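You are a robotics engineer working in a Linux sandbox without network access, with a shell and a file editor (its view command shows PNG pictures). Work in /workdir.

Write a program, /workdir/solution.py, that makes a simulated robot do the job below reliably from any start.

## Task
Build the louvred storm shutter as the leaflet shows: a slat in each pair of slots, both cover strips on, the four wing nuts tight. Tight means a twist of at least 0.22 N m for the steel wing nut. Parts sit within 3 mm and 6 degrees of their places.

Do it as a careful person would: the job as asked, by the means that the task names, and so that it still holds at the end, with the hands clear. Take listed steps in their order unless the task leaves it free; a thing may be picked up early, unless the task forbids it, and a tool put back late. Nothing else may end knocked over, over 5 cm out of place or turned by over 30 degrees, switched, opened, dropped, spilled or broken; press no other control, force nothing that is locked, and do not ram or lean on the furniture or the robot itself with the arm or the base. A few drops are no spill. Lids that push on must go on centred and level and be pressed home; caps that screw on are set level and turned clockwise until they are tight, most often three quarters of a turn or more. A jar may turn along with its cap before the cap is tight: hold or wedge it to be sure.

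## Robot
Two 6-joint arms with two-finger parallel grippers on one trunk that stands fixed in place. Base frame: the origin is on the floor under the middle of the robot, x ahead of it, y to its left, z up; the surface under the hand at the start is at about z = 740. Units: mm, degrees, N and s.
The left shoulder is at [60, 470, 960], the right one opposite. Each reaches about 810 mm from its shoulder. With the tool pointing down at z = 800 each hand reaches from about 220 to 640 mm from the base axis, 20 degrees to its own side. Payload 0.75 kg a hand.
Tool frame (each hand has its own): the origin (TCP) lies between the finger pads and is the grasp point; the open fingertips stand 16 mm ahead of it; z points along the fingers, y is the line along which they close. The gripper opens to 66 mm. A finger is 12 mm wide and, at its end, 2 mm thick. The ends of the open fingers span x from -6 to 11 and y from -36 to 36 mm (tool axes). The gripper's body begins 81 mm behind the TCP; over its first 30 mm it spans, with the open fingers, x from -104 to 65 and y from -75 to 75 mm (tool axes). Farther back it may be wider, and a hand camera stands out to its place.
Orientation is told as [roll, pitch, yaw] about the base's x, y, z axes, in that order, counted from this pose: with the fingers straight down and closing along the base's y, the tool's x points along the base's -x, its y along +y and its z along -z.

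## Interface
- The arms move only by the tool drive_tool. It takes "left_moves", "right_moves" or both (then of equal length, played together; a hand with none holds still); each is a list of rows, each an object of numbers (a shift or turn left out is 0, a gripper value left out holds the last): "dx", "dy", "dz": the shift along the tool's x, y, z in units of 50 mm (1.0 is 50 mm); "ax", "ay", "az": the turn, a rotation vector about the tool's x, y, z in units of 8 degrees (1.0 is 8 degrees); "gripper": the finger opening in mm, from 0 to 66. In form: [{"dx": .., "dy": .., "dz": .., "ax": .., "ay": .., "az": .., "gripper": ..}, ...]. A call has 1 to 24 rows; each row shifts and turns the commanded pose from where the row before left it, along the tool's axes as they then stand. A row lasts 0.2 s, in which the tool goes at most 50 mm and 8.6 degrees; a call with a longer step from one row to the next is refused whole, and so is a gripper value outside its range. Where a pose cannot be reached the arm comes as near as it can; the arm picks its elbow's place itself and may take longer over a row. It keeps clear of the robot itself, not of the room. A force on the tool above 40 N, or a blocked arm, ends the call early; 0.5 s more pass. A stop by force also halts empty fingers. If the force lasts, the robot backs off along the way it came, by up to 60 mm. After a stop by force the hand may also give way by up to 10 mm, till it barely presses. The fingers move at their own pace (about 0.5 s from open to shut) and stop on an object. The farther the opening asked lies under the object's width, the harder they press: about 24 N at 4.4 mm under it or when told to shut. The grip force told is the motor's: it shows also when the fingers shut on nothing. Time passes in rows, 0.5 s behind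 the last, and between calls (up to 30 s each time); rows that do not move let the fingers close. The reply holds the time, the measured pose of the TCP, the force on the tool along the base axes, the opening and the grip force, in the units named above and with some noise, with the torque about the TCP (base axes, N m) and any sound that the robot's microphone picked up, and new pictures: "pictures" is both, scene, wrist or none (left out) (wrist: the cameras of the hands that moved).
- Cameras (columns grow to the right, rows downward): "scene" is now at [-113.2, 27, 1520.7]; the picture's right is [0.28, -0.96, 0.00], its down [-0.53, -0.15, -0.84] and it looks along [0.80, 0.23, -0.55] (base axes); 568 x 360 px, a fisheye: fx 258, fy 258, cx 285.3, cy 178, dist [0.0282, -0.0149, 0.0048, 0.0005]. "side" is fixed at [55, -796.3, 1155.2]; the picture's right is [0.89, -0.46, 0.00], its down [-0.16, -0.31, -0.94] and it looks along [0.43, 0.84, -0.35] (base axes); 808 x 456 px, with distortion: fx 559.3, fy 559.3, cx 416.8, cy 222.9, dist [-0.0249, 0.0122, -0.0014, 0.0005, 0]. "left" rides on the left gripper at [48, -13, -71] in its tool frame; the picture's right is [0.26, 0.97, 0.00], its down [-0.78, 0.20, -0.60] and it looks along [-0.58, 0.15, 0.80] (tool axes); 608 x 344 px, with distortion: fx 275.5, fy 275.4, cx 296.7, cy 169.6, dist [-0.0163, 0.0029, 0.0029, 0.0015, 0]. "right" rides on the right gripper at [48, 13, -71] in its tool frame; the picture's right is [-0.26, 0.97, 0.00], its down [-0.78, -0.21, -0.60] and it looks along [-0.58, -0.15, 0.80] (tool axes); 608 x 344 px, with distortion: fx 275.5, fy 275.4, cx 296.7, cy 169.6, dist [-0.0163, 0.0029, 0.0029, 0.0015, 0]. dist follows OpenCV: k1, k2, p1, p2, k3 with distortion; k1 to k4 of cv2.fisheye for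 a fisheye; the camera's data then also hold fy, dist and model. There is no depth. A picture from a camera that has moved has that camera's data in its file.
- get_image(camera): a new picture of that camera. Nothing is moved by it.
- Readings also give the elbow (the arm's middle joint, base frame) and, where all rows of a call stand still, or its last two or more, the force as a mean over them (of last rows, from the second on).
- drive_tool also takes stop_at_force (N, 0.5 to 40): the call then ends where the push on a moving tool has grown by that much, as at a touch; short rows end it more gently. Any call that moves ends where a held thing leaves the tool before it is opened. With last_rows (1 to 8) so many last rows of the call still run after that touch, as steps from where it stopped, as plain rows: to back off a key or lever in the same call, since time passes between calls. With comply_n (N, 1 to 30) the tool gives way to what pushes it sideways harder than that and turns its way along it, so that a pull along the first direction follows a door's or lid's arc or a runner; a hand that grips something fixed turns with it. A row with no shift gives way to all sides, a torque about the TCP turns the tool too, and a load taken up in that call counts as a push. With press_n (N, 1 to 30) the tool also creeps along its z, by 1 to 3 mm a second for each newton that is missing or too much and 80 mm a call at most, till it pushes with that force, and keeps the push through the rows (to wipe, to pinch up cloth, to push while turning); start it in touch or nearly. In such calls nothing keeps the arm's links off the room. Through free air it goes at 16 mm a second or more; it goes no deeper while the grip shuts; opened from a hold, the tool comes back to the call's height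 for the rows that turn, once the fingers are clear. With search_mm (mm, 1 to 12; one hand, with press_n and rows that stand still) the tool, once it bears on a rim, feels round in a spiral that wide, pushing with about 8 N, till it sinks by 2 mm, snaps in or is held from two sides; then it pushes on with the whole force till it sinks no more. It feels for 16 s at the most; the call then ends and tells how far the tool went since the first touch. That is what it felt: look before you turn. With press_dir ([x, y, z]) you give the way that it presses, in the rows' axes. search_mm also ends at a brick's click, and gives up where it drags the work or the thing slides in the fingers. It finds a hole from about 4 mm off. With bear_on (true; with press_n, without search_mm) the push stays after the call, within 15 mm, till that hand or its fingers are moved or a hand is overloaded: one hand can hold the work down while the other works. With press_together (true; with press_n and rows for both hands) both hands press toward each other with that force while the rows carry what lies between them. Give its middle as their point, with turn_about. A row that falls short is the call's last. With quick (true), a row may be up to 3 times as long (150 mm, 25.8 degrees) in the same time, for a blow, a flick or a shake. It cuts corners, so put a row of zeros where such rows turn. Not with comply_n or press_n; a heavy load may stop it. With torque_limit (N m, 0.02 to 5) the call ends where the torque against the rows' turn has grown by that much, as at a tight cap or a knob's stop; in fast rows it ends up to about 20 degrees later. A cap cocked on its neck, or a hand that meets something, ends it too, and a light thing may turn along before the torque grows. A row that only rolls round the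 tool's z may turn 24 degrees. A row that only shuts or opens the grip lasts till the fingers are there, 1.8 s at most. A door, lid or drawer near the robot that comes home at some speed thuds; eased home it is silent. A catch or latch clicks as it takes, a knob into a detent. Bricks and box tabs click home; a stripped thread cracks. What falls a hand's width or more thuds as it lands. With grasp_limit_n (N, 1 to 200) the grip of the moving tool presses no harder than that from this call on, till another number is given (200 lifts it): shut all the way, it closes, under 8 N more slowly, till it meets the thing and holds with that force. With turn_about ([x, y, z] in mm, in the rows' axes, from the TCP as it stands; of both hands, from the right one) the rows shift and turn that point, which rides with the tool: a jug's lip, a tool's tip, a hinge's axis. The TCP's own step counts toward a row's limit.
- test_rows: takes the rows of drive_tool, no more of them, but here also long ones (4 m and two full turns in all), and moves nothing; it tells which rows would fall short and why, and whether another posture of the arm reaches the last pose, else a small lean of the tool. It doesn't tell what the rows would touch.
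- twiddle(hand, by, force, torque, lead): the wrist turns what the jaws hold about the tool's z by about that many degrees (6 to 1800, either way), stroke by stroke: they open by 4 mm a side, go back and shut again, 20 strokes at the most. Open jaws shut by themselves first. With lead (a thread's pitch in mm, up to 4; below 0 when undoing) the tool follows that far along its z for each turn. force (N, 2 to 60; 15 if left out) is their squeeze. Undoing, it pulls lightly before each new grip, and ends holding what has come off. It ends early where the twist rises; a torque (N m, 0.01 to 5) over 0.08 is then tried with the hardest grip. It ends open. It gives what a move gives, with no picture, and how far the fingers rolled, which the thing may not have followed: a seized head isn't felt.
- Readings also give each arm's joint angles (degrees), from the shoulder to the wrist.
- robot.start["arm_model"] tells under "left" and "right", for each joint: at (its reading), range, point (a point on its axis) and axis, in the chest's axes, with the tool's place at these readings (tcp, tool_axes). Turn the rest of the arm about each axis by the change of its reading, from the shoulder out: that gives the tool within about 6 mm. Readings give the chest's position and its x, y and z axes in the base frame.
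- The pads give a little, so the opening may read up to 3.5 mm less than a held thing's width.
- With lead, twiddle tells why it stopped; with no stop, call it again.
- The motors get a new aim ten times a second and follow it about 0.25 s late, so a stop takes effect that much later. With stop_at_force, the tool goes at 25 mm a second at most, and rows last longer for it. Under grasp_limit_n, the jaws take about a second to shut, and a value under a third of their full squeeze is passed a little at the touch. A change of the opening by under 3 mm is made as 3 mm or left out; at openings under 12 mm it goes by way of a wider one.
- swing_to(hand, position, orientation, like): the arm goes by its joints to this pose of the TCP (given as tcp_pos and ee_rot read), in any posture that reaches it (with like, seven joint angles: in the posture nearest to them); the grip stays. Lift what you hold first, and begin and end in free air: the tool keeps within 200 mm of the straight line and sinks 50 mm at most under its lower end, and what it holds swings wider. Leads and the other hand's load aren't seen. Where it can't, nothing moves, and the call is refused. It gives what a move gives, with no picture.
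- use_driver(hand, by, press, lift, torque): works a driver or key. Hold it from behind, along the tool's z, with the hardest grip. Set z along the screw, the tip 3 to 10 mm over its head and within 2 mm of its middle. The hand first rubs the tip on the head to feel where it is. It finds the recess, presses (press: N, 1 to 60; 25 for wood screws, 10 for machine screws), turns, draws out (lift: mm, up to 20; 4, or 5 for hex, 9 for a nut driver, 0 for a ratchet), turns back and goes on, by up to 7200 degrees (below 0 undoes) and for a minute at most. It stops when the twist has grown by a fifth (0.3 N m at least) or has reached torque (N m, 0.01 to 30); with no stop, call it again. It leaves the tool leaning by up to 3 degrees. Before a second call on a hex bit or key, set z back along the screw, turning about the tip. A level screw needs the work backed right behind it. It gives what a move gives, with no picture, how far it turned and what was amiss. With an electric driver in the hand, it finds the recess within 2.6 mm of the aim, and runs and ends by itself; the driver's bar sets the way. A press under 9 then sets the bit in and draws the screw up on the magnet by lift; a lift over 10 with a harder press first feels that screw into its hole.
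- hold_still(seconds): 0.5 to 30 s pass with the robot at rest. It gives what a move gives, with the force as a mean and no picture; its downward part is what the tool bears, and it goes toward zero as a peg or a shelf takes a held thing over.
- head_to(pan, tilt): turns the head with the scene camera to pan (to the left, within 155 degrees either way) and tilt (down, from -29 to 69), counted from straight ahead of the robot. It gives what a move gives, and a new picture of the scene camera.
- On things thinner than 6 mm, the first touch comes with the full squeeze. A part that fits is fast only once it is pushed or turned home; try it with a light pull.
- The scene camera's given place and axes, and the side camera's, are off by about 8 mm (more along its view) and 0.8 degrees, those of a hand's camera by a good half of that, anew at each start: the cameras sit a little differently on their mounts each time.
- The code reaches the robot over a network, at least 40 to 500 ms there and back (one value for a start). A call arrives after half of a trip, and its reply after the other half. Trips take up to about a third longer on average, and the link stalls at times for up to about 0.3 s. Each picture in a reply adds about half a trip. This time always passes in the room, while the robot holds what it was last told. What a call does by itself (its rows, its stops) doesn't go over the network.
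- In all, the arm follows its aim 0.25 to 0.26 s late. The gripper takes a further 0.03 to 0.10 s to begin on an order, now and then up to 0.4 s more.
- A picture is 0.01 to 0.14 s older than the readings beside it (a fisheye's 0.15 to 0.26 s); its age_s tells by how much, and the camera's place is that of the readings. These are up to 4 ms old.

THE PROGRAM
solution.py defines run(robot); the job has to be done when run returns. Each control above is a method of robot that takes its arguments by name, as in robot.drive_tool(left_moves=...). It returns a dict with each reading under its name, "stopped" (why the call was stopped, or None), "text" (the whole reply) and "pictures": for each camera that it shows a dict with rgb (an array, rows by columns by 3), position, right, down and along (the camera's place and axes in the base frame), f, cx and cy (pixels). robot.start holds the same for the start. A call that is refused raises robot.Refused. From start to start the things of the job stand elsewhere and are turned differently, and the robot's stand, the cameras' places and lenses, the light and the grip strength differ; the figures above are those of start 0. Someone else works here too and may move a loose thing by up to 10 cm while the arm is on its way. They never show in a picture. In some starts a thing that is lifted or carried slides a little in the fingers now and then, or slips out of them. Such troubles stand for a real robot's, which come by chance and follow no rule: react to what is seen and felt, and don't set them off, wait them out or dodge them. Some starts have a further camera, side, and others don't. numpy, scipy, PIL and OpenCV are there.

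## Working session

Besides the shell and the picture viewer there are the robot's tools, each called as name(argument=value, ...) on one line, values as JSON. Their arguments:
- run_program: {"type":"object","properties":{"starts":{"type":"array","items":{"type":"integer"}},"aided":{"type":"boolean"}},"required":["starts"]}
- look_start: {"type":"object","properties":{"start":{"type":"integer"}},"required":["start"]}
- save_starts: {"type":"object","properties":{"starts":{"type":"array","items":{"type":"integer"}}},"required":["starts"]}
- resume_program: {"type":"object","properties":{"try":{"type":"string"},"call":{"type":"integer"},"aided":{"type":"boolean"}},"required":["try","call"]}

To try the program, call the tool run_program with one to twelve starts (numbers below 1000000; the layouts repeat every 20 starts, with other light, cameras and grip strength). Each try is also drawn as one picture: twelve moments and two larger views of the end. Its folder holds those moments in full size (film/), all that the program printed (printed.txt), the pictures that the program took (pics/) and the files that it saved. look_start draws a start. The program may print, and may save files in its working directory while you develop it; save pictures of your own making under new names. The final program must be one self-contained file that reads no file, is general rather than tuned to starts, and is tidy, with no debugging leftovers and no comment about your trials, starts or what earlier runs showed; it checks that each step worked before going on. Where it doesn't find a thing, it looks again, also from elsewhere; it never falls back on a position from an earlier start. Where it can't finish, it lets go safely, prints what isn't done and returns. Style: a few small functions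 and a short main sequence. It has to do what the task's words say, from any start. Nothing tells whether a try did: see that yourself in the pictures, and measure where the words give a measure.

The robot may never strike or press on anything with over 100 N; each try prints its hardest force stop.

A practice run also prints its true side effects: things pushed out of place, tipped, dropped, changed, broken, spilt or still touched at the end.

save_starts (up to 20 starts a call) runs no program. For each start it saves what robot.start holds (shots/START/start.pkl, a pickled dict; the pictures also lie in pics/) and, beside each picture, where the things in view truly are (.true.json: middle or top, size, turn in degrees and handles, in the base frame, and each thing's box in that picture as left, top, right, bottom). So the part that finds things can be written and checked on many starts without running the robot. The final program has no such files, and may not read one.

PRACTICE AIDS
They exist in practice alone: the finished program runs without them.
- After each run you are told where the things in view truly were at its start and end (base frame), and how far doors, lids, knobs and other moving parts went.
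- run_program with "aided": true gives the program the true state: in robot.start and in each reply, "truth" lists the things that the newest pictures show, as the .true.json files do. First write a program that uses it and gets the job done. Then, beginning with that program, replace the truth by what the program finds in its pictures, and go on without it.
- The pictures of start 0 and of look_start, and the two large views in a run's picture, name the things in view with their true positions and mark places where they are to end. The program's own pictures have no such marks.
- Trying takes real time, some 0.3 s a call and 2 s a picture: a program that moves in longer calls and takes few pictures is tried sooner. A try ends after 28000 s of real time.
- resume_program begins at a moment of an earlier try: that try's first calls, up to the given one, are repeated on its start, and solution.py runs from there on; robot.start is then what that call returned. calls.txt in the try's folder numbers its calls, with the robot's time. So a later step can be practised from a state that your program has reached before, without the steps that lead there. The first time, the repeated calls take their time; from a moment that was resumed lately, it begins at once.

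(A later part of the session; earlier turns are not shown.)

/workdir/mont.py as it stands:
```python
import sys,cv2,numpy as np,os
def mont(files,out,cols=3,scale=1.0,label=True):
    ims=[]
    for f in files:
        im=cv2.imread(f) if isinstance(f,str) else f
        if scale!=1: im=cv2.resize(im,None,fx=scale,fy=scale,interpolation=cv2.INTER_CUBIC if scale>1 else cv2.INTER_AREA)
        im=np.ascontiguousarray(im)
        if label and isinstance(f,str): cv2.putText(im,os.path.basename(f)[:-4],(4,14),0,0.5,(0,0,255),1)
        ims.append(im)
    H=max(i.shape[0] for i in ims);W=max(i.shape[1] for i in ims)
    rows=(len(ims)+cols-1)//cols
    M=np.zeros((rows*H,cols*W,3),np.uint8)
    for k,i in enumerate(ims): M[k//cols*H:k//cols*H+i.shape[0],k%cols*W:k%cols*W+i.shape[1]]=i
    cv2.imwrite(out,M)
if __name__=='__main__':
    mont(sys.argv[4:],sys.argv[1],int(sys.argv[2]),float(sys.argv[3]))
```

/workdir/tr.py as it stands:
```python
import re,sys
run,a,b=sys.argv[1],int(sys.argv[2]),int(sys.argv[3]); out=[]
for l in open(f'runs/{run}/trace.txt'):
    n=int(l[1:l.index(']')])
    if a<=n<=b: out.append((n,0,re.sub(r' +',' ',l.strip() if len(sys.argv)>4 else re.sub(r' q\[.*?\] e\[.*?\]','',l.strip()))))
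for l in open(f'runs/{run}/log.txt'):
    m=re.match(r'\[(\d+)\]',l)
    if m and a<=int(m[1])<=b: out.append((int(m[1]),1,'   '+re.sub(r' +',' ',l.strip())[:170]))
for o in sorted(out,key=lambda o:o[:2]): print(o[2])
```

run_program(starts=[21,23,24,25])

```text
start 21: the program ran to its end; ended at 1032 s after 561 calls; force stops 0; side effects: none; picture: runs/038_start21/film.png
truly, at the start (base frame, mm): white louvre slat middle [443.0, 564.0, 772.0], turned -58.0 degrees; white louvre slat middle [458.0, 541.0, 772.0], turned -58.0 degrees; white louvre slat middle [472.0, 518.0, 772.0], turned -58.0 degrees; white louvre slat middle [486.0, 495.0, 772.0], turned -58.0 degrees; white louvre slat middle [500.0, 472.0, 772.0], turned -58.0 degrees; white louvre slat middle [515.0, 449.0, 772.0], turned -58.0 degrees; white louvre slat middle [529.0, 426.0, 772.0], turned -58.0 degrees; white louvre slat middle [543.0, 403.0, 772.0], turned -58.0 degrees; yellow cover strip middle [447.0, -148.0, 746.0], turned 1.0 degrees; yellow cover strip middle [502.0, -238.0, 746.0], turned 0.0 degrees; steel wing nut middle [452.0, -303.0, 750.0], turned -101.0 degrees; steel wing nut middle [283.0, -219.0, 750.0], turned 73.0 degrees; steel wing nut middle [592.0, -310.0, 750.0], turned -173.0 degrees; steel wing nut middle [239.0, -243.0, 750.0], turned 99.0 degrees; teal shutter frame middle [440.0, 100.0, 772.0], turned -90.0 degrees; wooden slat holder middle [493.0, 483.0, 751.0], turned -58.0 degrees
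truly, at the end (base frame, mm): white louvre slat middle [443.0, 564.0, 772.0], turned -58.0 degrees; white louvre slat middle [457.0, 541.0, 772.0], turned -58.0 degrees; white louvre slat middle [471.0, 518.0, 772.0], turned -58.0 degrees; white louvre slat middle [486.0, 495.0, 772.0], turned -58.0 degrees; white louvre slat middle [492.0, 157.0, 757.0], turned -15.0 degrees; white louvre slat middle [432.0, 209.0, 768.0], turned 168.0 degrees; white louvre slat middle [528.0, 427.0, 772.0], turned -58.0 degrees; white louvre slat middle [543.0, 404.0, 772.0], turned -58.0 degrees; yellow cover strip middle [444.0, -155.0, 746.0], turned 0.0 degrees; yellow cover strip middle [502.0, -238.0, 746.0], turned 0.0 degrees; steel wing nut middle [451.0, -308.0, 750.0], turned -105.0 degrees; steel wing nut middle [280.0, -226.0, 750.0], turned 74.0 degrees; steel wing nut middle [592.0, -310.0, 750.0], turned -173.0 degrees; steel wing nut middle [239.0, -243.0, 750.0], turned 99.0 degrees; wooden slat holder middle [493.0, 484.0, 751.0], turned -58.0 degrees
A try has failed: the slat has slipped out of the fingers.
A try has failed: the slat does not enter its slots.
A try has failed: the slat does not enter its slots.
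A try has failed: the slat does not enter its slots.

start 23: the program ran to its end; ended at 696 s after 432 calls; force stops 0; side effects: none; picture: runs/038_start23/film.png
truly, at the start (base frame, mm): white louvre slat middle [399.0, 505.0, 772.0], turned -98.0 degrees; white louvre slat middle [395.0, 478.0, 772.0], turned -98.0 degrees; white louvre slat middle [391.0, 451.0, 772.0], turned -98.0 degrees; white louvre slat middle [387.0, 425.0, 772.0], turned -98.0 degrees; white louvre slat middle [383.0, 398.0, 772.0], turned -98.0 degrees; white louvre slat middle [379.0, 371.0, 772.0], turned -98.0 degrees; white louvre slat middle [375.0, 344.0, 772.0], turned -98.0 degrees; white louvre slat middle [371.0, 318.0, 772.0], turned -98.0 degrees; yellow cover strip middle [419.0, -199.0, 746.0], turned 4.0 degrees; yellow cover strip middle [433.0, -278.0, 746.0], turned 2.0 degrees; steel wing nut middle [309.0, -433.0, 750.0], turned 30.0 degrees; steel wing nut middle [425.0, -369.0, 750.0], turned 56.0 degrees; steel wing nut middle [560.0, -363.0, 750.0], turned -101.0 degrees; steel wing nut middle [333.0, -371.0, 750.0], turned 129.0 degrees; teal shutter frame middle [440.0, 50.0, 772.0], turned -90.0 degrees; wooden slat holder middle [385.0, 411.0, 751.0], turned -98.0 degrees
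truly, at the end (base frame, mm): white louvre slat middle [399.0, 505.0, 772.0], turned -98.0 degrees; white louvre slat middle [395.0, 478.0, 772.0], turned -98.0 degrees; white louvre slat middle [391.0, 451.0, 772.0], turned -98.0 degrees; white louvre slat middle [387.0, 425.0, 772.0], turned -98.0 degrees; white louvre slat middle [383.0, 398.0, 772.0], turned -98.0 degrees; white louvre slat middle [379.0, 371.0, 772.0], turned -98.0 degrees; white louvre slat middle [375.0, 344.0, 772.0], turned -98.0 degrees; white louvre slat middle [440.0, 176.0, 763.0], turned 90.0 degrees; yellow cover strip middle [426.0, -205.0, 746.0], turned 11.0 degrees; yellow cover strip middle [433.0, -278.0, 746.0], turned 2.0 degrees; steel wing nut middle [309.0, -433.0, 750.0], turned 30.0 degrees; steel wing nut middle [421.0, -364.0, 750.0], turned 51.0 degrees; steel wing nut middle [498.0, -346.0, 747.0], turned -148.0 degrees; steel wing nut middle [333.0, -371.0, 750.0], turned 129.0 degrees; wooden slat holder middle [385.0, 411.0, 751.0], turned -98.0 degrees

start 24: the program ran to its end; ended at 1193 s after 555 calls; force stops 0; side effects: none; picture: runs/038_start24/film.png
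truly, at the start (base frame, mm): white louvre slat middle [364.0, 506.0, 772.0], turned -80.0 degrees; white louvre slat middle [368.0, 479.0, 772.0], turned -80.0 degrees; white louvre slat middle [373.0, 452.0, 772.0], turned -80.0 degrees; white louvre slat middle [378.0, 426.0, 772.0], turned -80.0 degrees; white louvre slat middle [383.0, 399.0, 772.0], turned -80.0 degrees; white louvre slat middle [388.0, 373.0, 772.0], turned -80.0 degrees; white louvre slat middle [393.0, 346.0, 772.0], turned -80.0 degrees; white louvre slat middle [397.0, 320.0, 772.0], turned -80.0 degrees; yellow cover strip middle [393.0, -199.0, 746.0], turned -5.0 degrees; yellow cover strip middle [474.0, -282.0, 746.0], turned 3.0 degrees; steel wing nut middle [509.0, -443.0, 750.0], turned -49.0 degrees; steel wing nut middle [475.0, -368.0, 750.0], turned 113.0 degrees; steel wing nut middle [227.0, -375.0, 750.0], turned -100.0 degrees; steel wing nut middle [223.0, -282.0, 750.0], turned -170.0 degrees; teal shutter frame middle [390.0, 50.0, 772.0], turned -90.0 degrees; wooden slat holder middle [381.0, 413.0, 751.0], turned -80.0 degrees
truly, at the end (base frame, mm): white louvre slat middle [365.0, 505.0, 772.0], turned -80.0 degrees; white louvre slat middle [369.0, 478.0, 772.0], turned -80.0 degrees; white louvre slat middle [374.0, 452.0, 772.0], turned -80.0 degrees; white louvre slat middle [379.0, 425.0, 772.0], turned -80.0 degrees; white louvre slat middle [383.0, 398.0, 772.0], turned -80.0 degrees; white louvre slat middle [388.0, 372.0, 772.0], turned -80.0 degrees; white louvre slat middle [392.0, 345.0, 772.0], turned -80.0 degrees; white louvre slat middle [390.0, 176.0, 763.0], turned 90.0 degrees; yellow cover strip middle [393.0, -199.0, 746.0], turned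 -5.0 degrees; yellow cover strip middle [471.0, -292.0, 746.0], turned 1.0 degrees; steel wing nut middle [503.0, -451.0, 750.0], turned -56.0 degrees; steel wing nut middle [391.0, 79.0, 750.0], turned 161.0 degrees; steel wing nut middle [227.0, -375.0, 750.0], turned -100.0 degrees; steel wing nut middle [223.0, -282.0, 750.0], turned -170.0 degrees; wooden slat holder middle [380.0, 412.0, 751.0], turned -80.0 degrees
A try has failed: the wing nut is not to be seen in the hand.
A try has failed: the right hand finds no place to look from.
A try has failed: the right hand finds no place to look from.

start 25: the program ran to its end; ended at 819 s after 500 calls; force stops 0; side effects: none; picture: runs/038_start25/film.png
truly, at the start (base frame, mm): white louvre slat middle [439.0, 369.0, 772.0], turned -57.0 degrees; white louvre slat middle [454.0, 346.0, 772.0], turned -57.0 degrees; white louvre slat middle [469.0, 324.0, 772.0], turned -57.0 degrees; white louvre slat middle [484.0, 301.0, 772.0], turned -57.0 degrees; white louvre slat middle [498.0, 279.0, 772.0], turned -57.0 degrees; white louvre slat middle [513.0, 256.0, 772.0], turned -57.0 degrees; white louvre slat middle [528.0, 234.0, 772.0], turned -57.0 degrees; white louvre slat middle [543.0, 211.0, 772.0], turned -57.0 degrees; yellow cover strip middle [432.0, -304.0, 746.0], turned -2.0 degrees; yellow cover strip middle [430.0, -364.0, 746.0], turned 1.0 degrees; steel wing nut middle [471.0, -546.0, 750.0], turned -161.0 degrees; steel wing nut middle [643.0, -537.0, 750.0], turned 0.0 degrees; steel wing nut middle [384.0, -468.0, 750.0], turned 32.0 degrees; steel wing nut middle [297.0, -440.0, 750.0], turned -106.0 degrees; teal shutter frame middle [440.0, -50.0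, 772.0], turned -90.0 degrees; wooden slat holder middle [491.0, 290.0, 751.0], turned -57.0 degrees
truly, at the end (base frame, mm): white louvre slat middle [439.0, 369.0, 772.0], turned -57.0 degrees; white louvre slat middle [454.0, 346.0, 772.0], turned -57.0 degrees; white louvre slat middle [469.0, 324.0, 772.0], turned -57.0 degrees; white louvre slat middle [440.0, 76.0, 763.0], turned 90.0 degrees; white louvre slat middle [498.0, 279.0, 772.0], turned -57.0 degrees; white louvre slat middle [513.0, 256.0, 772.0], turned -57.0 degrees; white louvre slat middle [528.0, 234.0, 772.0], turned -57.0 degrees; white louvre slat middle [543.0, 211.0, 772.0], turned -57.0 degrees; yellow cover strip middle [427.0, -311.0, 746.0], turned -2.0 degrees; yellow cover strip middle [430.0, -367.0, 746.0], turned -1.0 degrees; steel wing nut middle [471.0, -546.0, 750.0], turned -160.0 degrees; steel wing nut middle [643.0, -537.0, 750.0], turned 0.0 degrees; steel wing nut middle [319.0, 189.0, 750.0], turned 179.0 degrees; steel wing nut middle [297.0, -440.0, 750.0], turned -106.0 degrees
```

```bash
cd /workdir; for r in runs/038_*; do echo "== $r"; grep -h -E "FAILED|DROP|found|inspect|rival|RESULT|BROUGHT|meet|laid|Trace" $r/log.txt | cut -c1-190; done
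```

```text
== runs/038_start21
[163] found [8, 2, 4] []
[178] TESTDROP slat 31.3
[198] TESTDROP wing nut 26.06
[214] TESTDROP wing nut 34.77
[228] TESTDROP cover strip 25.44
[301]   rival slat [ 71.28 354.7   32.  ] -146.72 up [-0.  0.  1.] 225 0.45 0.6 False True
[301]   rival slat [ 74.98 351.11  40.22] -148.76 up [-0.11  0.1   0.99] 409 0.87 0.95 True True
[301]   rival slat [ 89.25 342.7   65.31] 33.02 up [0.02 0.89 0.45] 229 0.24 0.61 True True
[301]   rival slat [ 48.4  362.46  61.74] -149.1 up [-0.1   0.99  0.08] 244 0.33 0.63 True True
[301]   rival slat [ 69.3  372.81   7.05] -147.56 up [-0.02  0.98  0.2 ] 172 0.27 0.86 True True
[301] inspect slat [ 72.41 350.36  32.  ] True [ 74.98 351.11  40.22]
[301] found [8, 2, 4] [('slat', array([ 75., 351.,  40.]), array([-0.11,  0.1 ,  0.99]))]
[335] meet [ -31.   30.  103. -114.   76.  116.] [  38.   20.  102.  114.   48. -107.] [  0.   0.   7.   0.  -0. 180.]
[337] DROP slat left [-25.9   30.28 206.35]
[337] FAILED fit_slat 126 the slat has slipped out of the fingers
[407]   rival slat [-249.87  538.09   32.  ] 90.89 up [-0.  0.  1.] 126 0.24 0.28 False True
[407]   rival slat [-247.94  546.95   23.19] 89.37 up [0.01 1.   0.05] 237 0.27 0.49 True True
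[407] inspect slat [-250.32  538.45   15.97] False None
[414]   rival slat [ 17.06 441.03  32.  ] 31.82 up [0. 0. 1.] 347 0.88 0.9 False False
[414]   rival slat [ 20.95 416.62  59.11] 31.87 up [0.   0.99 0.14] 192 0.29 0.5 True True
[414] inspect slat [ 21.   428.31  62.41] False None
[420]   rival slat [102.91 303.44  32.  ] -148.07 up [-0.  0.  1.] 370 0.94 0.95 False False
[420]   rival slat [ 95.73 306.8    5.75] -148.1 up [0.   0.97 0.26] 174 0.39 0.85 True False
[420] inspect slat [104.87 312.18   5.29] False None
[430]   rival slat [189.7  -78.65  32.  ] 89.87 up [-0.  0.  1.] 145 0.29 0.37 False True
[430]   rival slat [193.07 -88.19  33.29] 91.87 up [0.01 0.9  0.44] 192 0.3 0.4 True True
[430] inspect slat [185.32 -81.79  32.  ] False None
[438]   rival slat [ 17.43 440.94  32.  ] -148.05 up [0. 0. 1.] 287 0.81 0.83 False False
[438]   rival slat [  4.99 445.91  59.47] -148.0 up [-0.    1.    0.03] 259 0.28 0.61 True True
[438] inspect slat [  8.05 447.97  61.19] False None
[444]   rival slat [ 97.34 444.58  32.  ] 121.97 up [0. 0. 1.] 98 0.33 0.35 False False
[444]   rival slat [ 99.57 443.82  64.53] 119.13 up [0.07 0.96 0.27] 149 0.28 0.32 True False
[444] inspect slat [ 97.14 445.23  58.84] False None
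[452]   rival slat [-250.72 -121.44   32.  ] 89.97 up [-0.  0.  1.] 65 0.05 0.14 False True
[452]   rival slat [-249.7  -121.88   22.61] 89.73 up [0.01 1.   0.07] 202 0.15 0.42 True True
[452] inspect slat [-258.69 -120.88   22.47] False None
[461]   rival slat [199.18 138.49  32.  ] -90.02 up [0. 0. 1.] 129 0.22 0.28 False True
[461]   rival slat [191.89 144.2   36.79] -89.91 up [0.01 0.39 0.92] 213 0.22 0.47 True True
[461] inspect slat [186.47 137.88  32.  ] False None
[461] found [7, 2, 4] []
[499] FAILED fit_slat 126 the slat does not enter its slots
[520] FAILED fit_slat 126 the slat does not enter its slots
[540] FAILED fit_slat 126 the slat does not enter its slots
[540] RESULT slat False
[540] BROUGHT wing nut left
[559] RESULT wing nut True
[559] RESULT cover strip True
== runs/038_start23
[163] found [8, 2, 4] []
[176] TESTDROP slat 44.28
[193] TESTDROP wing nut 25.05
[206] TESTDROP wing nut 69.32
[220] TESTDROP cover strip 55.51
[295]   rival slat [-72.63 284.9   32.  ] 178.52 up [-0.  0.  1.] 93 0.23 0.26 False False
[295]   rival slat [-73.64 276.61  45.64] -6.92 up [0.   0.01 1.  ] 328 0.91 0.91 True True
[295]   rival slat [-79.3  276.36  55.76] 172.16 up [-0.02  1.    0.08] 173 0.18 0.39 True False
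[295] inspect slat [-71.66 277.98  32.  ] True [-73.64 276.61  45.64]
[306]   rival wing nut [  60.17 -399.6    -0.  ] -151.73 up [0. 0. 1.] 79 0.46 0.51 False True
[306]   rival wing nut [  63.79 -404.46    7.63] -148.92 up [ 0.21  0.97 -0.15] 131 0.8 0.83 True False
[306]   rival wing nut [  60.71 -396.43    7.75] -35.17 up [-0.14  0.92 -0.36] 96 0.55 0.57 True False
[306]   rival wing nut [  63.2  -395.95   -7.11] -173.99 up [0.16 0.34 0.93] 94 0.53 0.58 True False
[306] inspect wing nut [  62.41 -405.44    9.  ] False None
[314]   rival wing nut [ 107.04 -123.68    0.  ] 0.06 up [0. 0. 1.] 10 0.4 0.5 False False
[314]   rival wing nut [ 102.01 -118.91   45.07] -18.38 up [0.02 0.11 0.99] 73 0.37 0.39 True True
[314]   rival wing nut [ 111.37 -133.66   53.39] 174.79 up [-0.09  0.99 -0.07] 67 0.38 0.39 True True
[314]   rival wing nut [ 111.34 -114.15   51.11] -47.22 up [ 0.02  0.95 -0.31] 75 0.45 0.46 True False
[314] inspect wing nut [ 113.44 -121.16   42.74] False None
[323]   rival wing nut [143.88 -68.19  -0.  ] -71.84 up [0. 0. 1.] 15 0.07 0.09 False True
[323]   rival wing nut [148.84 -71.25  -0.95] -68.62 up [0.23 0.23 0.94] 22 0.11 0.13 True False
[323]   rival wing nut [155.37 -67.51   0.39] -88.64 up [-0.08  0.96  0.27] 28 0.08 0.16 True False
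[323]   rival wing nut [132.06 -79.77  11.41] 71.62 up [ 0.    0.99 -0.13] 15 0.1 0.11 True True
[323] inspect wing nut [147.82 -71.89   0.  ] False None
[337]   rival wing nut [143.88 -12.04   0.  ] -74.94 up [0. 0. 1.] 30 0.17 0.18 False True
[337]   rival wing nut [144.59  -7.66   1.79] -103.07 up [-0.1   0.12  0.99] 31 0.15 0.18 True True
[337]   rival wing nut [134.09 -18.35   5.02] 89.0 up [ 0.01  0.95 -0.32] 18 0.11 0.13 True False
[337] inspect wing nut [147.88  -9.85   0.  ] False None
[346]   rival wing nut [ 99.63 123.38   0.  ] -142.45 up [-0.  0.  1.] 8 0.33 0.4 False False
[346]   rival wing nut [ 99.16 130.1   56.26] 39.4 up [-0.14  0.98  0.12] 61 0.39 0.4 True True
[346]   rival wing nut [ 95.75 115.56  52.24] 90.21 up [0.18 0.13 0.97] 81 0.43 0.48 True True
[346]   rival wing nut [ 87.91 132.95  51.79] -130.23 up [ 0.33  0.84 -0.44] 37 0.26 0.26 True False
[346]   rival wing nut [111.72 115.91  51.98] -111.25 up [-0.16  0.95 -0.27] 69 0.43 0.45 True False
[346] inspect wing nut [101.04 123.58  53.89] False None
[356]   rival wing nut [142.7  -38.39   0.  ] -110.64 up [0. 0. 1.] 34 0.18 0.21 False True
[356]   rival wing nut [149.74 -46.33  -9.34] -91.82 up [0.07 0.37 0.93] 32 0.19 0.21 True False
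[356]   rival wing nut [137.06 -48.59   5.03] 75.01 up [ 0.13  0.71 -0.69] 20 0.21 0.21 True False
[356]   rival wing nut [152.79 -40.35   9.28] -92.14 up [ 0.17  0.94 -0.31] 28 0.12 0.23 True False
[356]   rival wing nut [132.47 -65.43   6.81] 81.99 up [-0.08  0.99 -0.12] 19 0.15 0.15 True False
[356] inspect wing nut [147.86 -44.13  -0.  ] False None
[367]   rival wing nut [-102.17 -114.15   -0.  ] -178.09 up [0. 0. 1.] 15 0.5 0.68 False False
[367]   rival wing nut [-105.09 -114.75   57.59] 23.47 up [ 0.68  0.68 -0.25] 71 0.43 0.52 True False
[367]   rival wing nut [-104.34 -114.7    43.01] 44.23 up [-0.44  0.04  0.9 ] 66 0.31 0.38 True False
[367]   rival wing nut [-112.05 -121.91   52.19] 145.0 up [ 0.06  1.   -0.04] 71 0.42 0.43 True True
[367] inspect wing nut [-108.53 -114.76   52.79] False None
[379]   rival wing nut [-95.66 -78.76  -0.  ] -60.6 up [0. 0. 1.] 20 0.64 0.69 False False
[379]   rival wing nut [-99.03 -64.9   33.13] 88.68 up [-0.01  0.14  0.99] 66 0.42 0.49 True False
[379]   rival wing nut [-88.5  -73.15  51.43] -115.16 up [-0.49  0.77 -0.4 ] 59 0.45 0.48 True False
[379]   rival wing nut [-110.26  -85.56   53.98] 98.91 up [ 0.12  0.87 -0.47] 50 0.33 0.36 True False
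[379] inspect wing nut [-99.94 -79.36  42.13] False None
[379] found [8, 2, 3] [('slat', array([-74., 277.,  46.]), array([0.  , 0.01, 1.  ]))]
[431] RESULT slat True
[431] RESULT wing nut True
[431] RESULT cover strip True
== runs/038_start24
[164] found [8, 2, 4] []
[181] TESTDROP slat 43.92
[198] TESTDROP wing nut 31.11
[216] TESTDROP wing nut 46.21
[232] TESTDROP cover strip 26.71
[307]   rival slat [ 15.76 227.03  32.  ] -169.64 up [0. 0. 1.] 105 0.22 0.23 False True
[307]   rival slat [ 10.75 225.37   3.2 ] 10.33 up [0. 1. 0.] 380 0.79 0.81 True True
[307]   rival slat [  9.36 223.42   9.76] 10.24 up [0.   0.99 0.13] 239 0.44 0.52 True True
[307] inspect slat [ 10.47 225.01   2.71] True [ 10.75 225.37   3.2 ]
[319]   rival wing nut [ 124.51 -406.19    0.  ] -40.54 up [-0.  0.  1.] 79 0.49 0.5 False True
[319]   rival wing nut [ 120.14 -410.24    8.13] 139.07 up [ 0.22  0.97 -0.13] 132 0.81 0.84 True True
[319]   rival wing nut [ 121.99 -405.88    5.73] 117.79 up [-0.27  0.01  0.96] 96 0.56 0.58 True True
[319] inspect wing nut [ 118.86 -409.37    9.88] True [ 120.14 -410.24    8.13]
[319] found [8, 2, 4] [('slat', array([ 11., 225.,   3.]), array([0., 1., 0.])), ('wing nut', array([ 120., -410.,    8.]), array([ 0.22,  0.97, -0.13]))]
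[337] meet [-57.  37.  62. -29.  58. 120.] [ 35.   7. 125.  70.  61. -38.] [0. 0. 7. 0. 0. 0.]
[401] RESULT slat True
[414] meet [  50.   29.   71.   31.   52. -121.] [ -35.   32.   73.  -52.   79. -100.] [ 0.  0.  7.  0.  0. 90.]
[462] FAILED fetch <core.Kind object at 0x7f013107c7d0> the wing nut is not to be seen in the hand
[469] FAILED fetch <core.Kind object at 0x7f013107c7d0> the right hand finds no place to look from
[483] laid [-0.63 -0.   -2.08 -0.02  0.05  0.08] [0.4 0.  0.8]
[494] BROUGHT wing nut left
[504] FAILED fetch <core.Kind object at 0x7f013107c7d0> the right hand finds no place to look from
[519] laid [-1.11 -0.69 -2.98 -0.16  0.19  0.1 ] [-0.2  1.1  1.2]
[530] BROUGHT wing nut left
[553] RESULT wing nut True
[553] RESULT cover strip True
== runs/038_start25
[164] found [8, 2, 4] []
[177] TESTDROP slat 31.33
[196] TESTDROP wing nut 21.11
[213] TESTDROP wing nut 25.61
[228] TESTDROP cover strip 46.55
[300]   rival slat [102.81 261.24  32.  ] 33.55 up [-0.  0.  1.] 424 0.92 0.93 False False
[300]   rival slat [117.85 279.48   4.32] -146.93 up [0.04 0.99 0.12] 291 0.31 0.81 True False
[300] inspect slat [117.46 278.42   5.74] False None
[306]   rival slat [ 87.64 283.66  32.  ] -146.57 up [-0.  0.  1.] 297 0.91 0.99 False False
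[306]   rival slat [ 91.43 277.94  50.97] 33.45 up [0.   1.   0.06] 204 0.32 0.59 True False
[306] inspect slat [ 90.13 273.47  59.01] False None
[314]   rival slat [-257.16  433.33   32.  ] -89.98 up [0. 0. 1.] 79 0.18 0.18 False True
[314]   rival slat [-246.38  433.81   32.89] 89.91 up [-0.    0.64  0.77] 220 0.31 0.55 True True
[314]   rival slat [-249.34  432.58   12.3 ] 89.97 up [-0.    0.74  0.68] 219 0.48 0.72 True False
[314] inspect slat [-261.9   437.65   32.  ] False None
[320]   rival slat [ 28.33 374.12  32.  ] -146.6 up [0. 0. 1.] 275 0.79 0.99 False False
[320]   rival slat [ 39.04 364.84  61.67] 36.03 up [0.03 0.99 0.16] 198 0.44 0.52 True False
[320]   rival slat [ 35.04 355.14  45.87] -150.22 up [0.   0.08 1.  ] 283 0.62 0.95 True True
[320] inspect slat [ 30.7  364.33  58.16] True [ 35.04 355.14  45.87]
[330]   rival wing nut [ -32.67 -436.91   -0.  ] 88.47 up [0. 0. 1.] 90 0.45 0.57 False True
[330]   rival wing nut [ -37.94 -435.36    7.57] 84.6 up [ 0.21  0.97 -0.14] 145 0.89 0.92 True False
[330]   rival wing nut [ -37.92 -435.29    7.71] 84.45 up [ 0.21  0.97 -0.14] 145 0.89 0.92 True True
[330]   rival wing nut [ -28.88 -433.42   -4.21] -103.31 up [-0.14  0.27  0.95] 78 0.45 0.49 True False
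[330] inspect wing nut [ -38.68 -435.49    8.35] True [ -37.92 -435.29    7.71]
[330] found [8, 2, 4] [('slat', array([ 35., 355.,  46.]), array([0.  , 0.08, 1.  ])), ('wing nut', array([ -38., -435.,    8.]), array([ 0.21,  0.97, -0.14]))]
[348] meet [ -35.   38.   83. -106.   68.  -93.] [ 34.  22. 116. 129.  64.  70.] [  0.   0.   7.   0.  -0. 180.]
[408] RESULT slat True
[423] meet [46. 25. 81. 51. 65. 65.] [-37.  37.  75. -73.  89.  70.] [  0.   0.   7.   0.   0. -90.]
[462] laid [-0.64  0.3   0.56  0.11  0.12 -0.06] [-1.   2.8  1.4]
[480] BROUGHT wing nut left
[498] RESULT wing nut True
[498] RESULT cover strip True
```

```bash
cd /workdir && awk -F'[][]' '$2>=405 && $2<=553' runs/038_start24/log.txt | cut -c1-170; ls runs/038_start21 runs/038_start24| grep -v pkl | tr '\n' ' '
```

```text
[407] last look wing nut [-0.35 -0.   -0.61  0.44  1.94 -0.27] 59 0.65 0.84 grip [  0.   -1.5   6.  -90.    0.    0. ] 20.57
[411] down [ 1.25  0.23 -1.08  0.14  0.04  0.29] [-1.6  0.3  0.3]
[413] grip wing nut right [ 0.5   0.2  -0.09  0.04 -0.06  0.28] 10.8 32.3 [ 1.2 -0.5  0.5]
[414] meet [  50.   29.   71.   31.   52. -121.] [ -35.   32.   73.  -52.   79. -100.] [ 0.  0.  7.  0.  0. 90.]
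[423] hold wing nut right True [-1.02 -0.16 -0.46  0.05 -0.58 -0.36] 69 0.81 0.87 other 69 0.81 76 0.82
[428] down [-1.15 -0.49 -0.46  0.45  0.38 -0.05] [-0.2  0.4  1.4]
[431] grip wing nut left [-0.49 -0.33  0.25  0.02  0.01  0.02] 36.9 31.7 [ 1.2 -0.9  0.4]
[444] hold wing nut left False [  5.38  -0.2   -0.14  -0.18 -13.56  -0.04] 49 0.86 0.91 other 40 0.83 49 0.86
[447] hold wing nut left False [  5.2   -0.25  -0.23  -0.14 -13.14  -0.05] 56 0.87 0.89 other 50 0.86 56 0.87
[450] hold wing nut left False [-5.43  0.34 10.85 -0.19 26.09 -0.  ] 42 0.55 0.58 other 23 0.5 42 0.55
[453] hold wing nut left False [-13.35   0.17  -4.62   0.57   7.3   -0.21] 44 0.6 0.62 other 16 0.8 44 0.6
[458] hold wing nut left False [ 1.94 -0.51 -1.54 -0.34 -4.23 -0.12] 22 0.85 0.92 other 30 0.5 22 0.85
[462] hold wing nut left False [-14.73   0.58  -3.26  -0.16  13.03  -0.11] 47 0.51 0.53 other 22 0.86 47 0.51
[462] FAILED fetch <core.Kind object at 0x7f013107c7d0> the wing nut is not to be seen in the hand
[469] FAILED fetch <core.Kind object at 0x7f013107c7d0> the right hand finds no place to look from
[480] hold wing nut left True [ 0.9   0.53  0.54 -0.04  0.05  0.04] 29 0.9 0.94 other 29 0.9 29 0.9
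[483] laid [-0.63 -0.   -2.08 -0.02  0.05  0.08] [0.4 0.  0.8]
[489] last look wing nut [ 2.   -0.46 -0.    0.    0.   -1.02] 53 0.65 0.67 grip [ 17.   0.   3.   0.  -0. 180.] 0.99
[492] down [-0.19  0.05 -0.41  0.18 -0.17 -0.21] [0.2 0.1 0.4]
[493] grip wing nut left [-0.19  0.05 -0.41  0.18 -0.17 -0.21] 2.3 32.3 [ 0.3 -0.5  4.1]
[494] BROUGHT wing nut left
[504] hold wing nut left False [-3.17 -0.09 11.46 -0.29 -1.84 -0.25] 118 0.85 0.88 other 37 0.29 118 0.85
[504] FAILED fetch <core.Kind object at 0x7f013107c7d0> the right hand finds no place to look from
[515] hold wing nut left True [ 0.94 -0.07  0.55 -0.21  0.24  0.41] 67 0.84 0.87 other 67 0.84 69 0.88
[519] laid [-1.11 -0.69 -2.98 -0.16  0.19  0.1 ] [-0.2  1.1  1.2]
[525] last look wing nut [-2.05  1.63 -0.   -0.01 -0.01  6.9 ] 51 0.61 0.64 grip [-17.   0.   3.   0.   0.  -0.] 0.39
[528] down [-0.09  0.01  0.11 -0.08 -0.31 -0.06] [ 0.9 -0.3  0.6]
[529] grip wing nut left [-0.09  0.01  0.11 -0.08 -0.31 -0.06] 2.3 32.3 [-0.1 -1.1  4.1]
[530] BROUGHT wing nut left
[539] hold wing nut left False [-2.26 -0.06 12.71  0.17 -4.57 -0.17] 108 0.89 0.92 other 33 0.23 108 0.89
[545] hold wing nut left True [-2.24 -0.26 12.72  0.55 -4.61 -0.63] 166 0.85 0.89 other 166 0.85 165 0.84
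[553] RESULT wing nut True
[553] checkpoint step1 553
[553] RESULT cover strip True
[553] checkpoint step2 553
runs/038_start21: calls.txt film film.png log.txt pics printed.txt sk0168_1.jpg sk0184_2.jpg sk0204_3.jpg sk0220_4.jpg sk0301_5.jpg sk0301_6.jpg sk0305_7.jpg sk0326_8.jpg sk0330_9.jpg sk0333_10.jpg sk0407_11.jpg sk0407_12.jpg sk0414_13.jpg sk0414_14.jpg sk0420_15.jpg sk0420_16.jpg sk0430_17.jpg sk0430_18.jpg sk0438_19.jpg sk0438_20.jpg sk0444_21.jpg sk0444_22.jpg sk0452_23.jpg sk0452_24.jpg sk0461_25.jpg sk0461_26.jpg sk0466_27.jpg sk0482_28.jpg sk0487_29.jpg sk0505_30.jpg sk0509_31.jpg sk0514_32.jpg sk0526_33.jpg sk0531_34.jpg sk0534_35.jpg sk0547_36.jpg sk0551_37.jpg solution.py trace.txt  runs/038_start24: calls.txt film film.png log.txt pics printed.txt sk0169_1.jpg sk0186_2.jpg sk0204_3.jpg sk0222_4.jpg sk0307_5.jpg sk0307_6.jpg sk0319_7.jpg sk0319_8.jpg sk0325_9.jpg sk0343_10.jpg sk0346_11.jpg sk0350_12.jpg sk0353_13.jpg sk0372_14.jpg sk0376_15.jpg sk0387_16.jpg sk0391_17.jpg sk0401_18.jpg sk0407_19.jpg sk0420_20.jpg sk0423_21.jpg sk0440_22.jpg sk0444_23.jpg sk0447_24.jpg sk0450_25.jpg sk0453_26.jpg sk0458_27.jpg sk0462_28.jpg sk0469_29.jpg sk0476_30.jpg sk0480_31.jpg sk0489_32.jpg sk0501_33.jpg sk0504_34.jpg sk0511_35.jpg sk0515_36.jpg sk0525_37.jpg sk0536_38.jpg sk0539_39.jpg sk0545_40.jpg solution.py trace.txt 
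```

View /workdir/runs/038_start21/film.png

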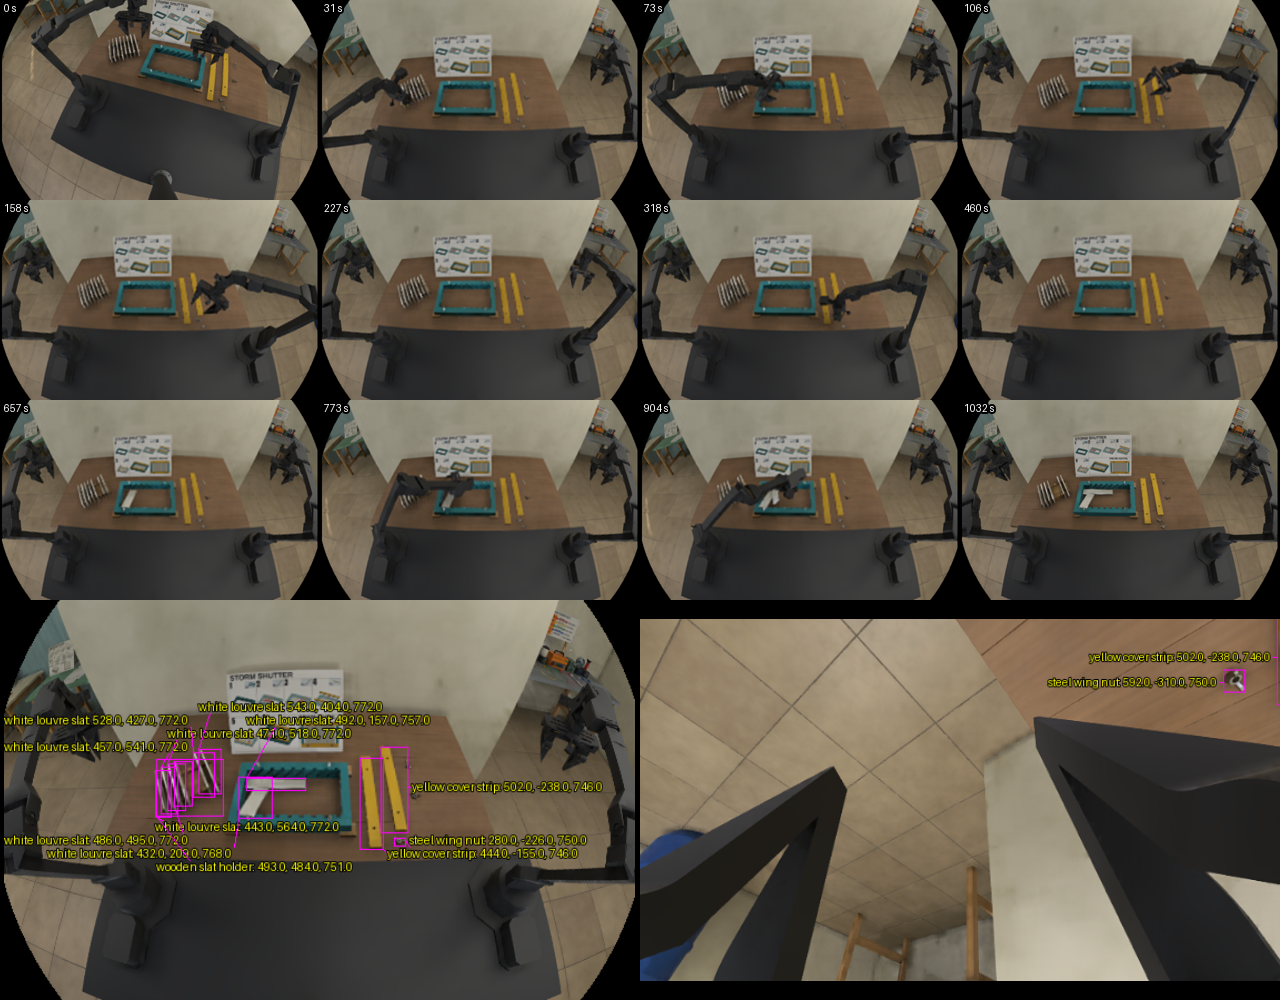

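```bash
cd /workdir && python tr.py 038_start24 492 501 | cut -c1-200; python tr.py 038_start24 529 536 | cut -c1-200; python mont.py v/a.png 3 0.5 runs/038_start24/sk0444_23.jpg runs/038_start24/sk0447_24.jpg runs/038_start24/sk0450_25.jpg runs/038_start24/sk0489_32.jpg runs/038_start24/sk0504_34.jpg runs/038_start24/sk0545_40.jpg
```

```text
[492] l n7 gNone p[-118.8 50. 74.7] low59 F[0.2 0.1 0.4] M[0.01, 0.02, -0.02] o13.1
   [492] down [-0.19 0.05 -0.41 0.18 -0.17 -0.21] [0.2 0.1 0.4]
[493] l n2 g0 p[-118.6 50. 74.3] low58 F[ 0.3 -0.5 4.1] M[0.01, 0.03, 0.03] o2.3
   [493] grip wing nut left [-0.19 0.05 -0.41 0.18 -0.17 -0.21] 2.3 32.3 [ 0.3 -0.5 4.1]
[494] l n5 gNone p[-118.7 50.5 96.1] low77 F[ 0.2 -1.5 -2.3] M[-0.03, -0.02, -0.01] o2.3
   [494] BROUGHT wing nut left
[495] l n2 gNone p[-119. 51.1 118. ] low99 F[ 0.5 -0.3 -1.4] M[0.0, -0.01, -0.03] o2.3
[496] l n8 gNone p[-105.3 133.6 117.8] low98 F[ 1.2 -1.1 -0.1] M[0.02, 0.02, 0.03] o2.3
[497] l n1 gNone p[-105.8 134.3 103.4] low84 F[-0.5 -0.3 1.4] M[0.0, 0.05, 0.04] o2.3
[499] r n27 gNone p[-16.7 16.6 171. ] low136 F[-1.7 -2.5 -0.4] M[-0.04, 0.04, 0.0] o65.7
[529] l n2 g0 p[-105.6 56.8 73.5] low57 F[-0.1 -1.1 4.1] M[-0.01, 0.01, -0.03] o2.3
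   [529] grip wing nut left [-0.09 0.01 0.11 -0.08 -0.31 -0.06] 2.3 32.3 [-0.1 -1.1 4.1]
[530] l n5 gNone p[-106.3 57.1 95.8] low77 F[ 1.2 -0.7 -1.9] M[-0.06, 0.03, 0.04] o2.3
   [530] BROUGHT wing nut left
[531] l n2 gNone p[-106.4 57.6 117.5] low99 F[-0.3 0.4 -0.7] M[-0.02, -0.03, 0.01] o2.3
[532] l n9 gNone p[-119.1 125.5 117.7] low99 F[ 0.7 -0.8 -1.1] M[-0.01, 0.03, -0.02] o2.3
[533] l n1 gNone p[-120.2 125.3 102.7] low84 F[0.7 0. 0.7] M[0.01, 0.03, -0.02] o2.3
[534] r n16 gNone p[-76.7 -8.4 166.3] low119 F[-1.9 -3.1 0.2] M[-0.01, 0.01, 0.08] o65.7
```

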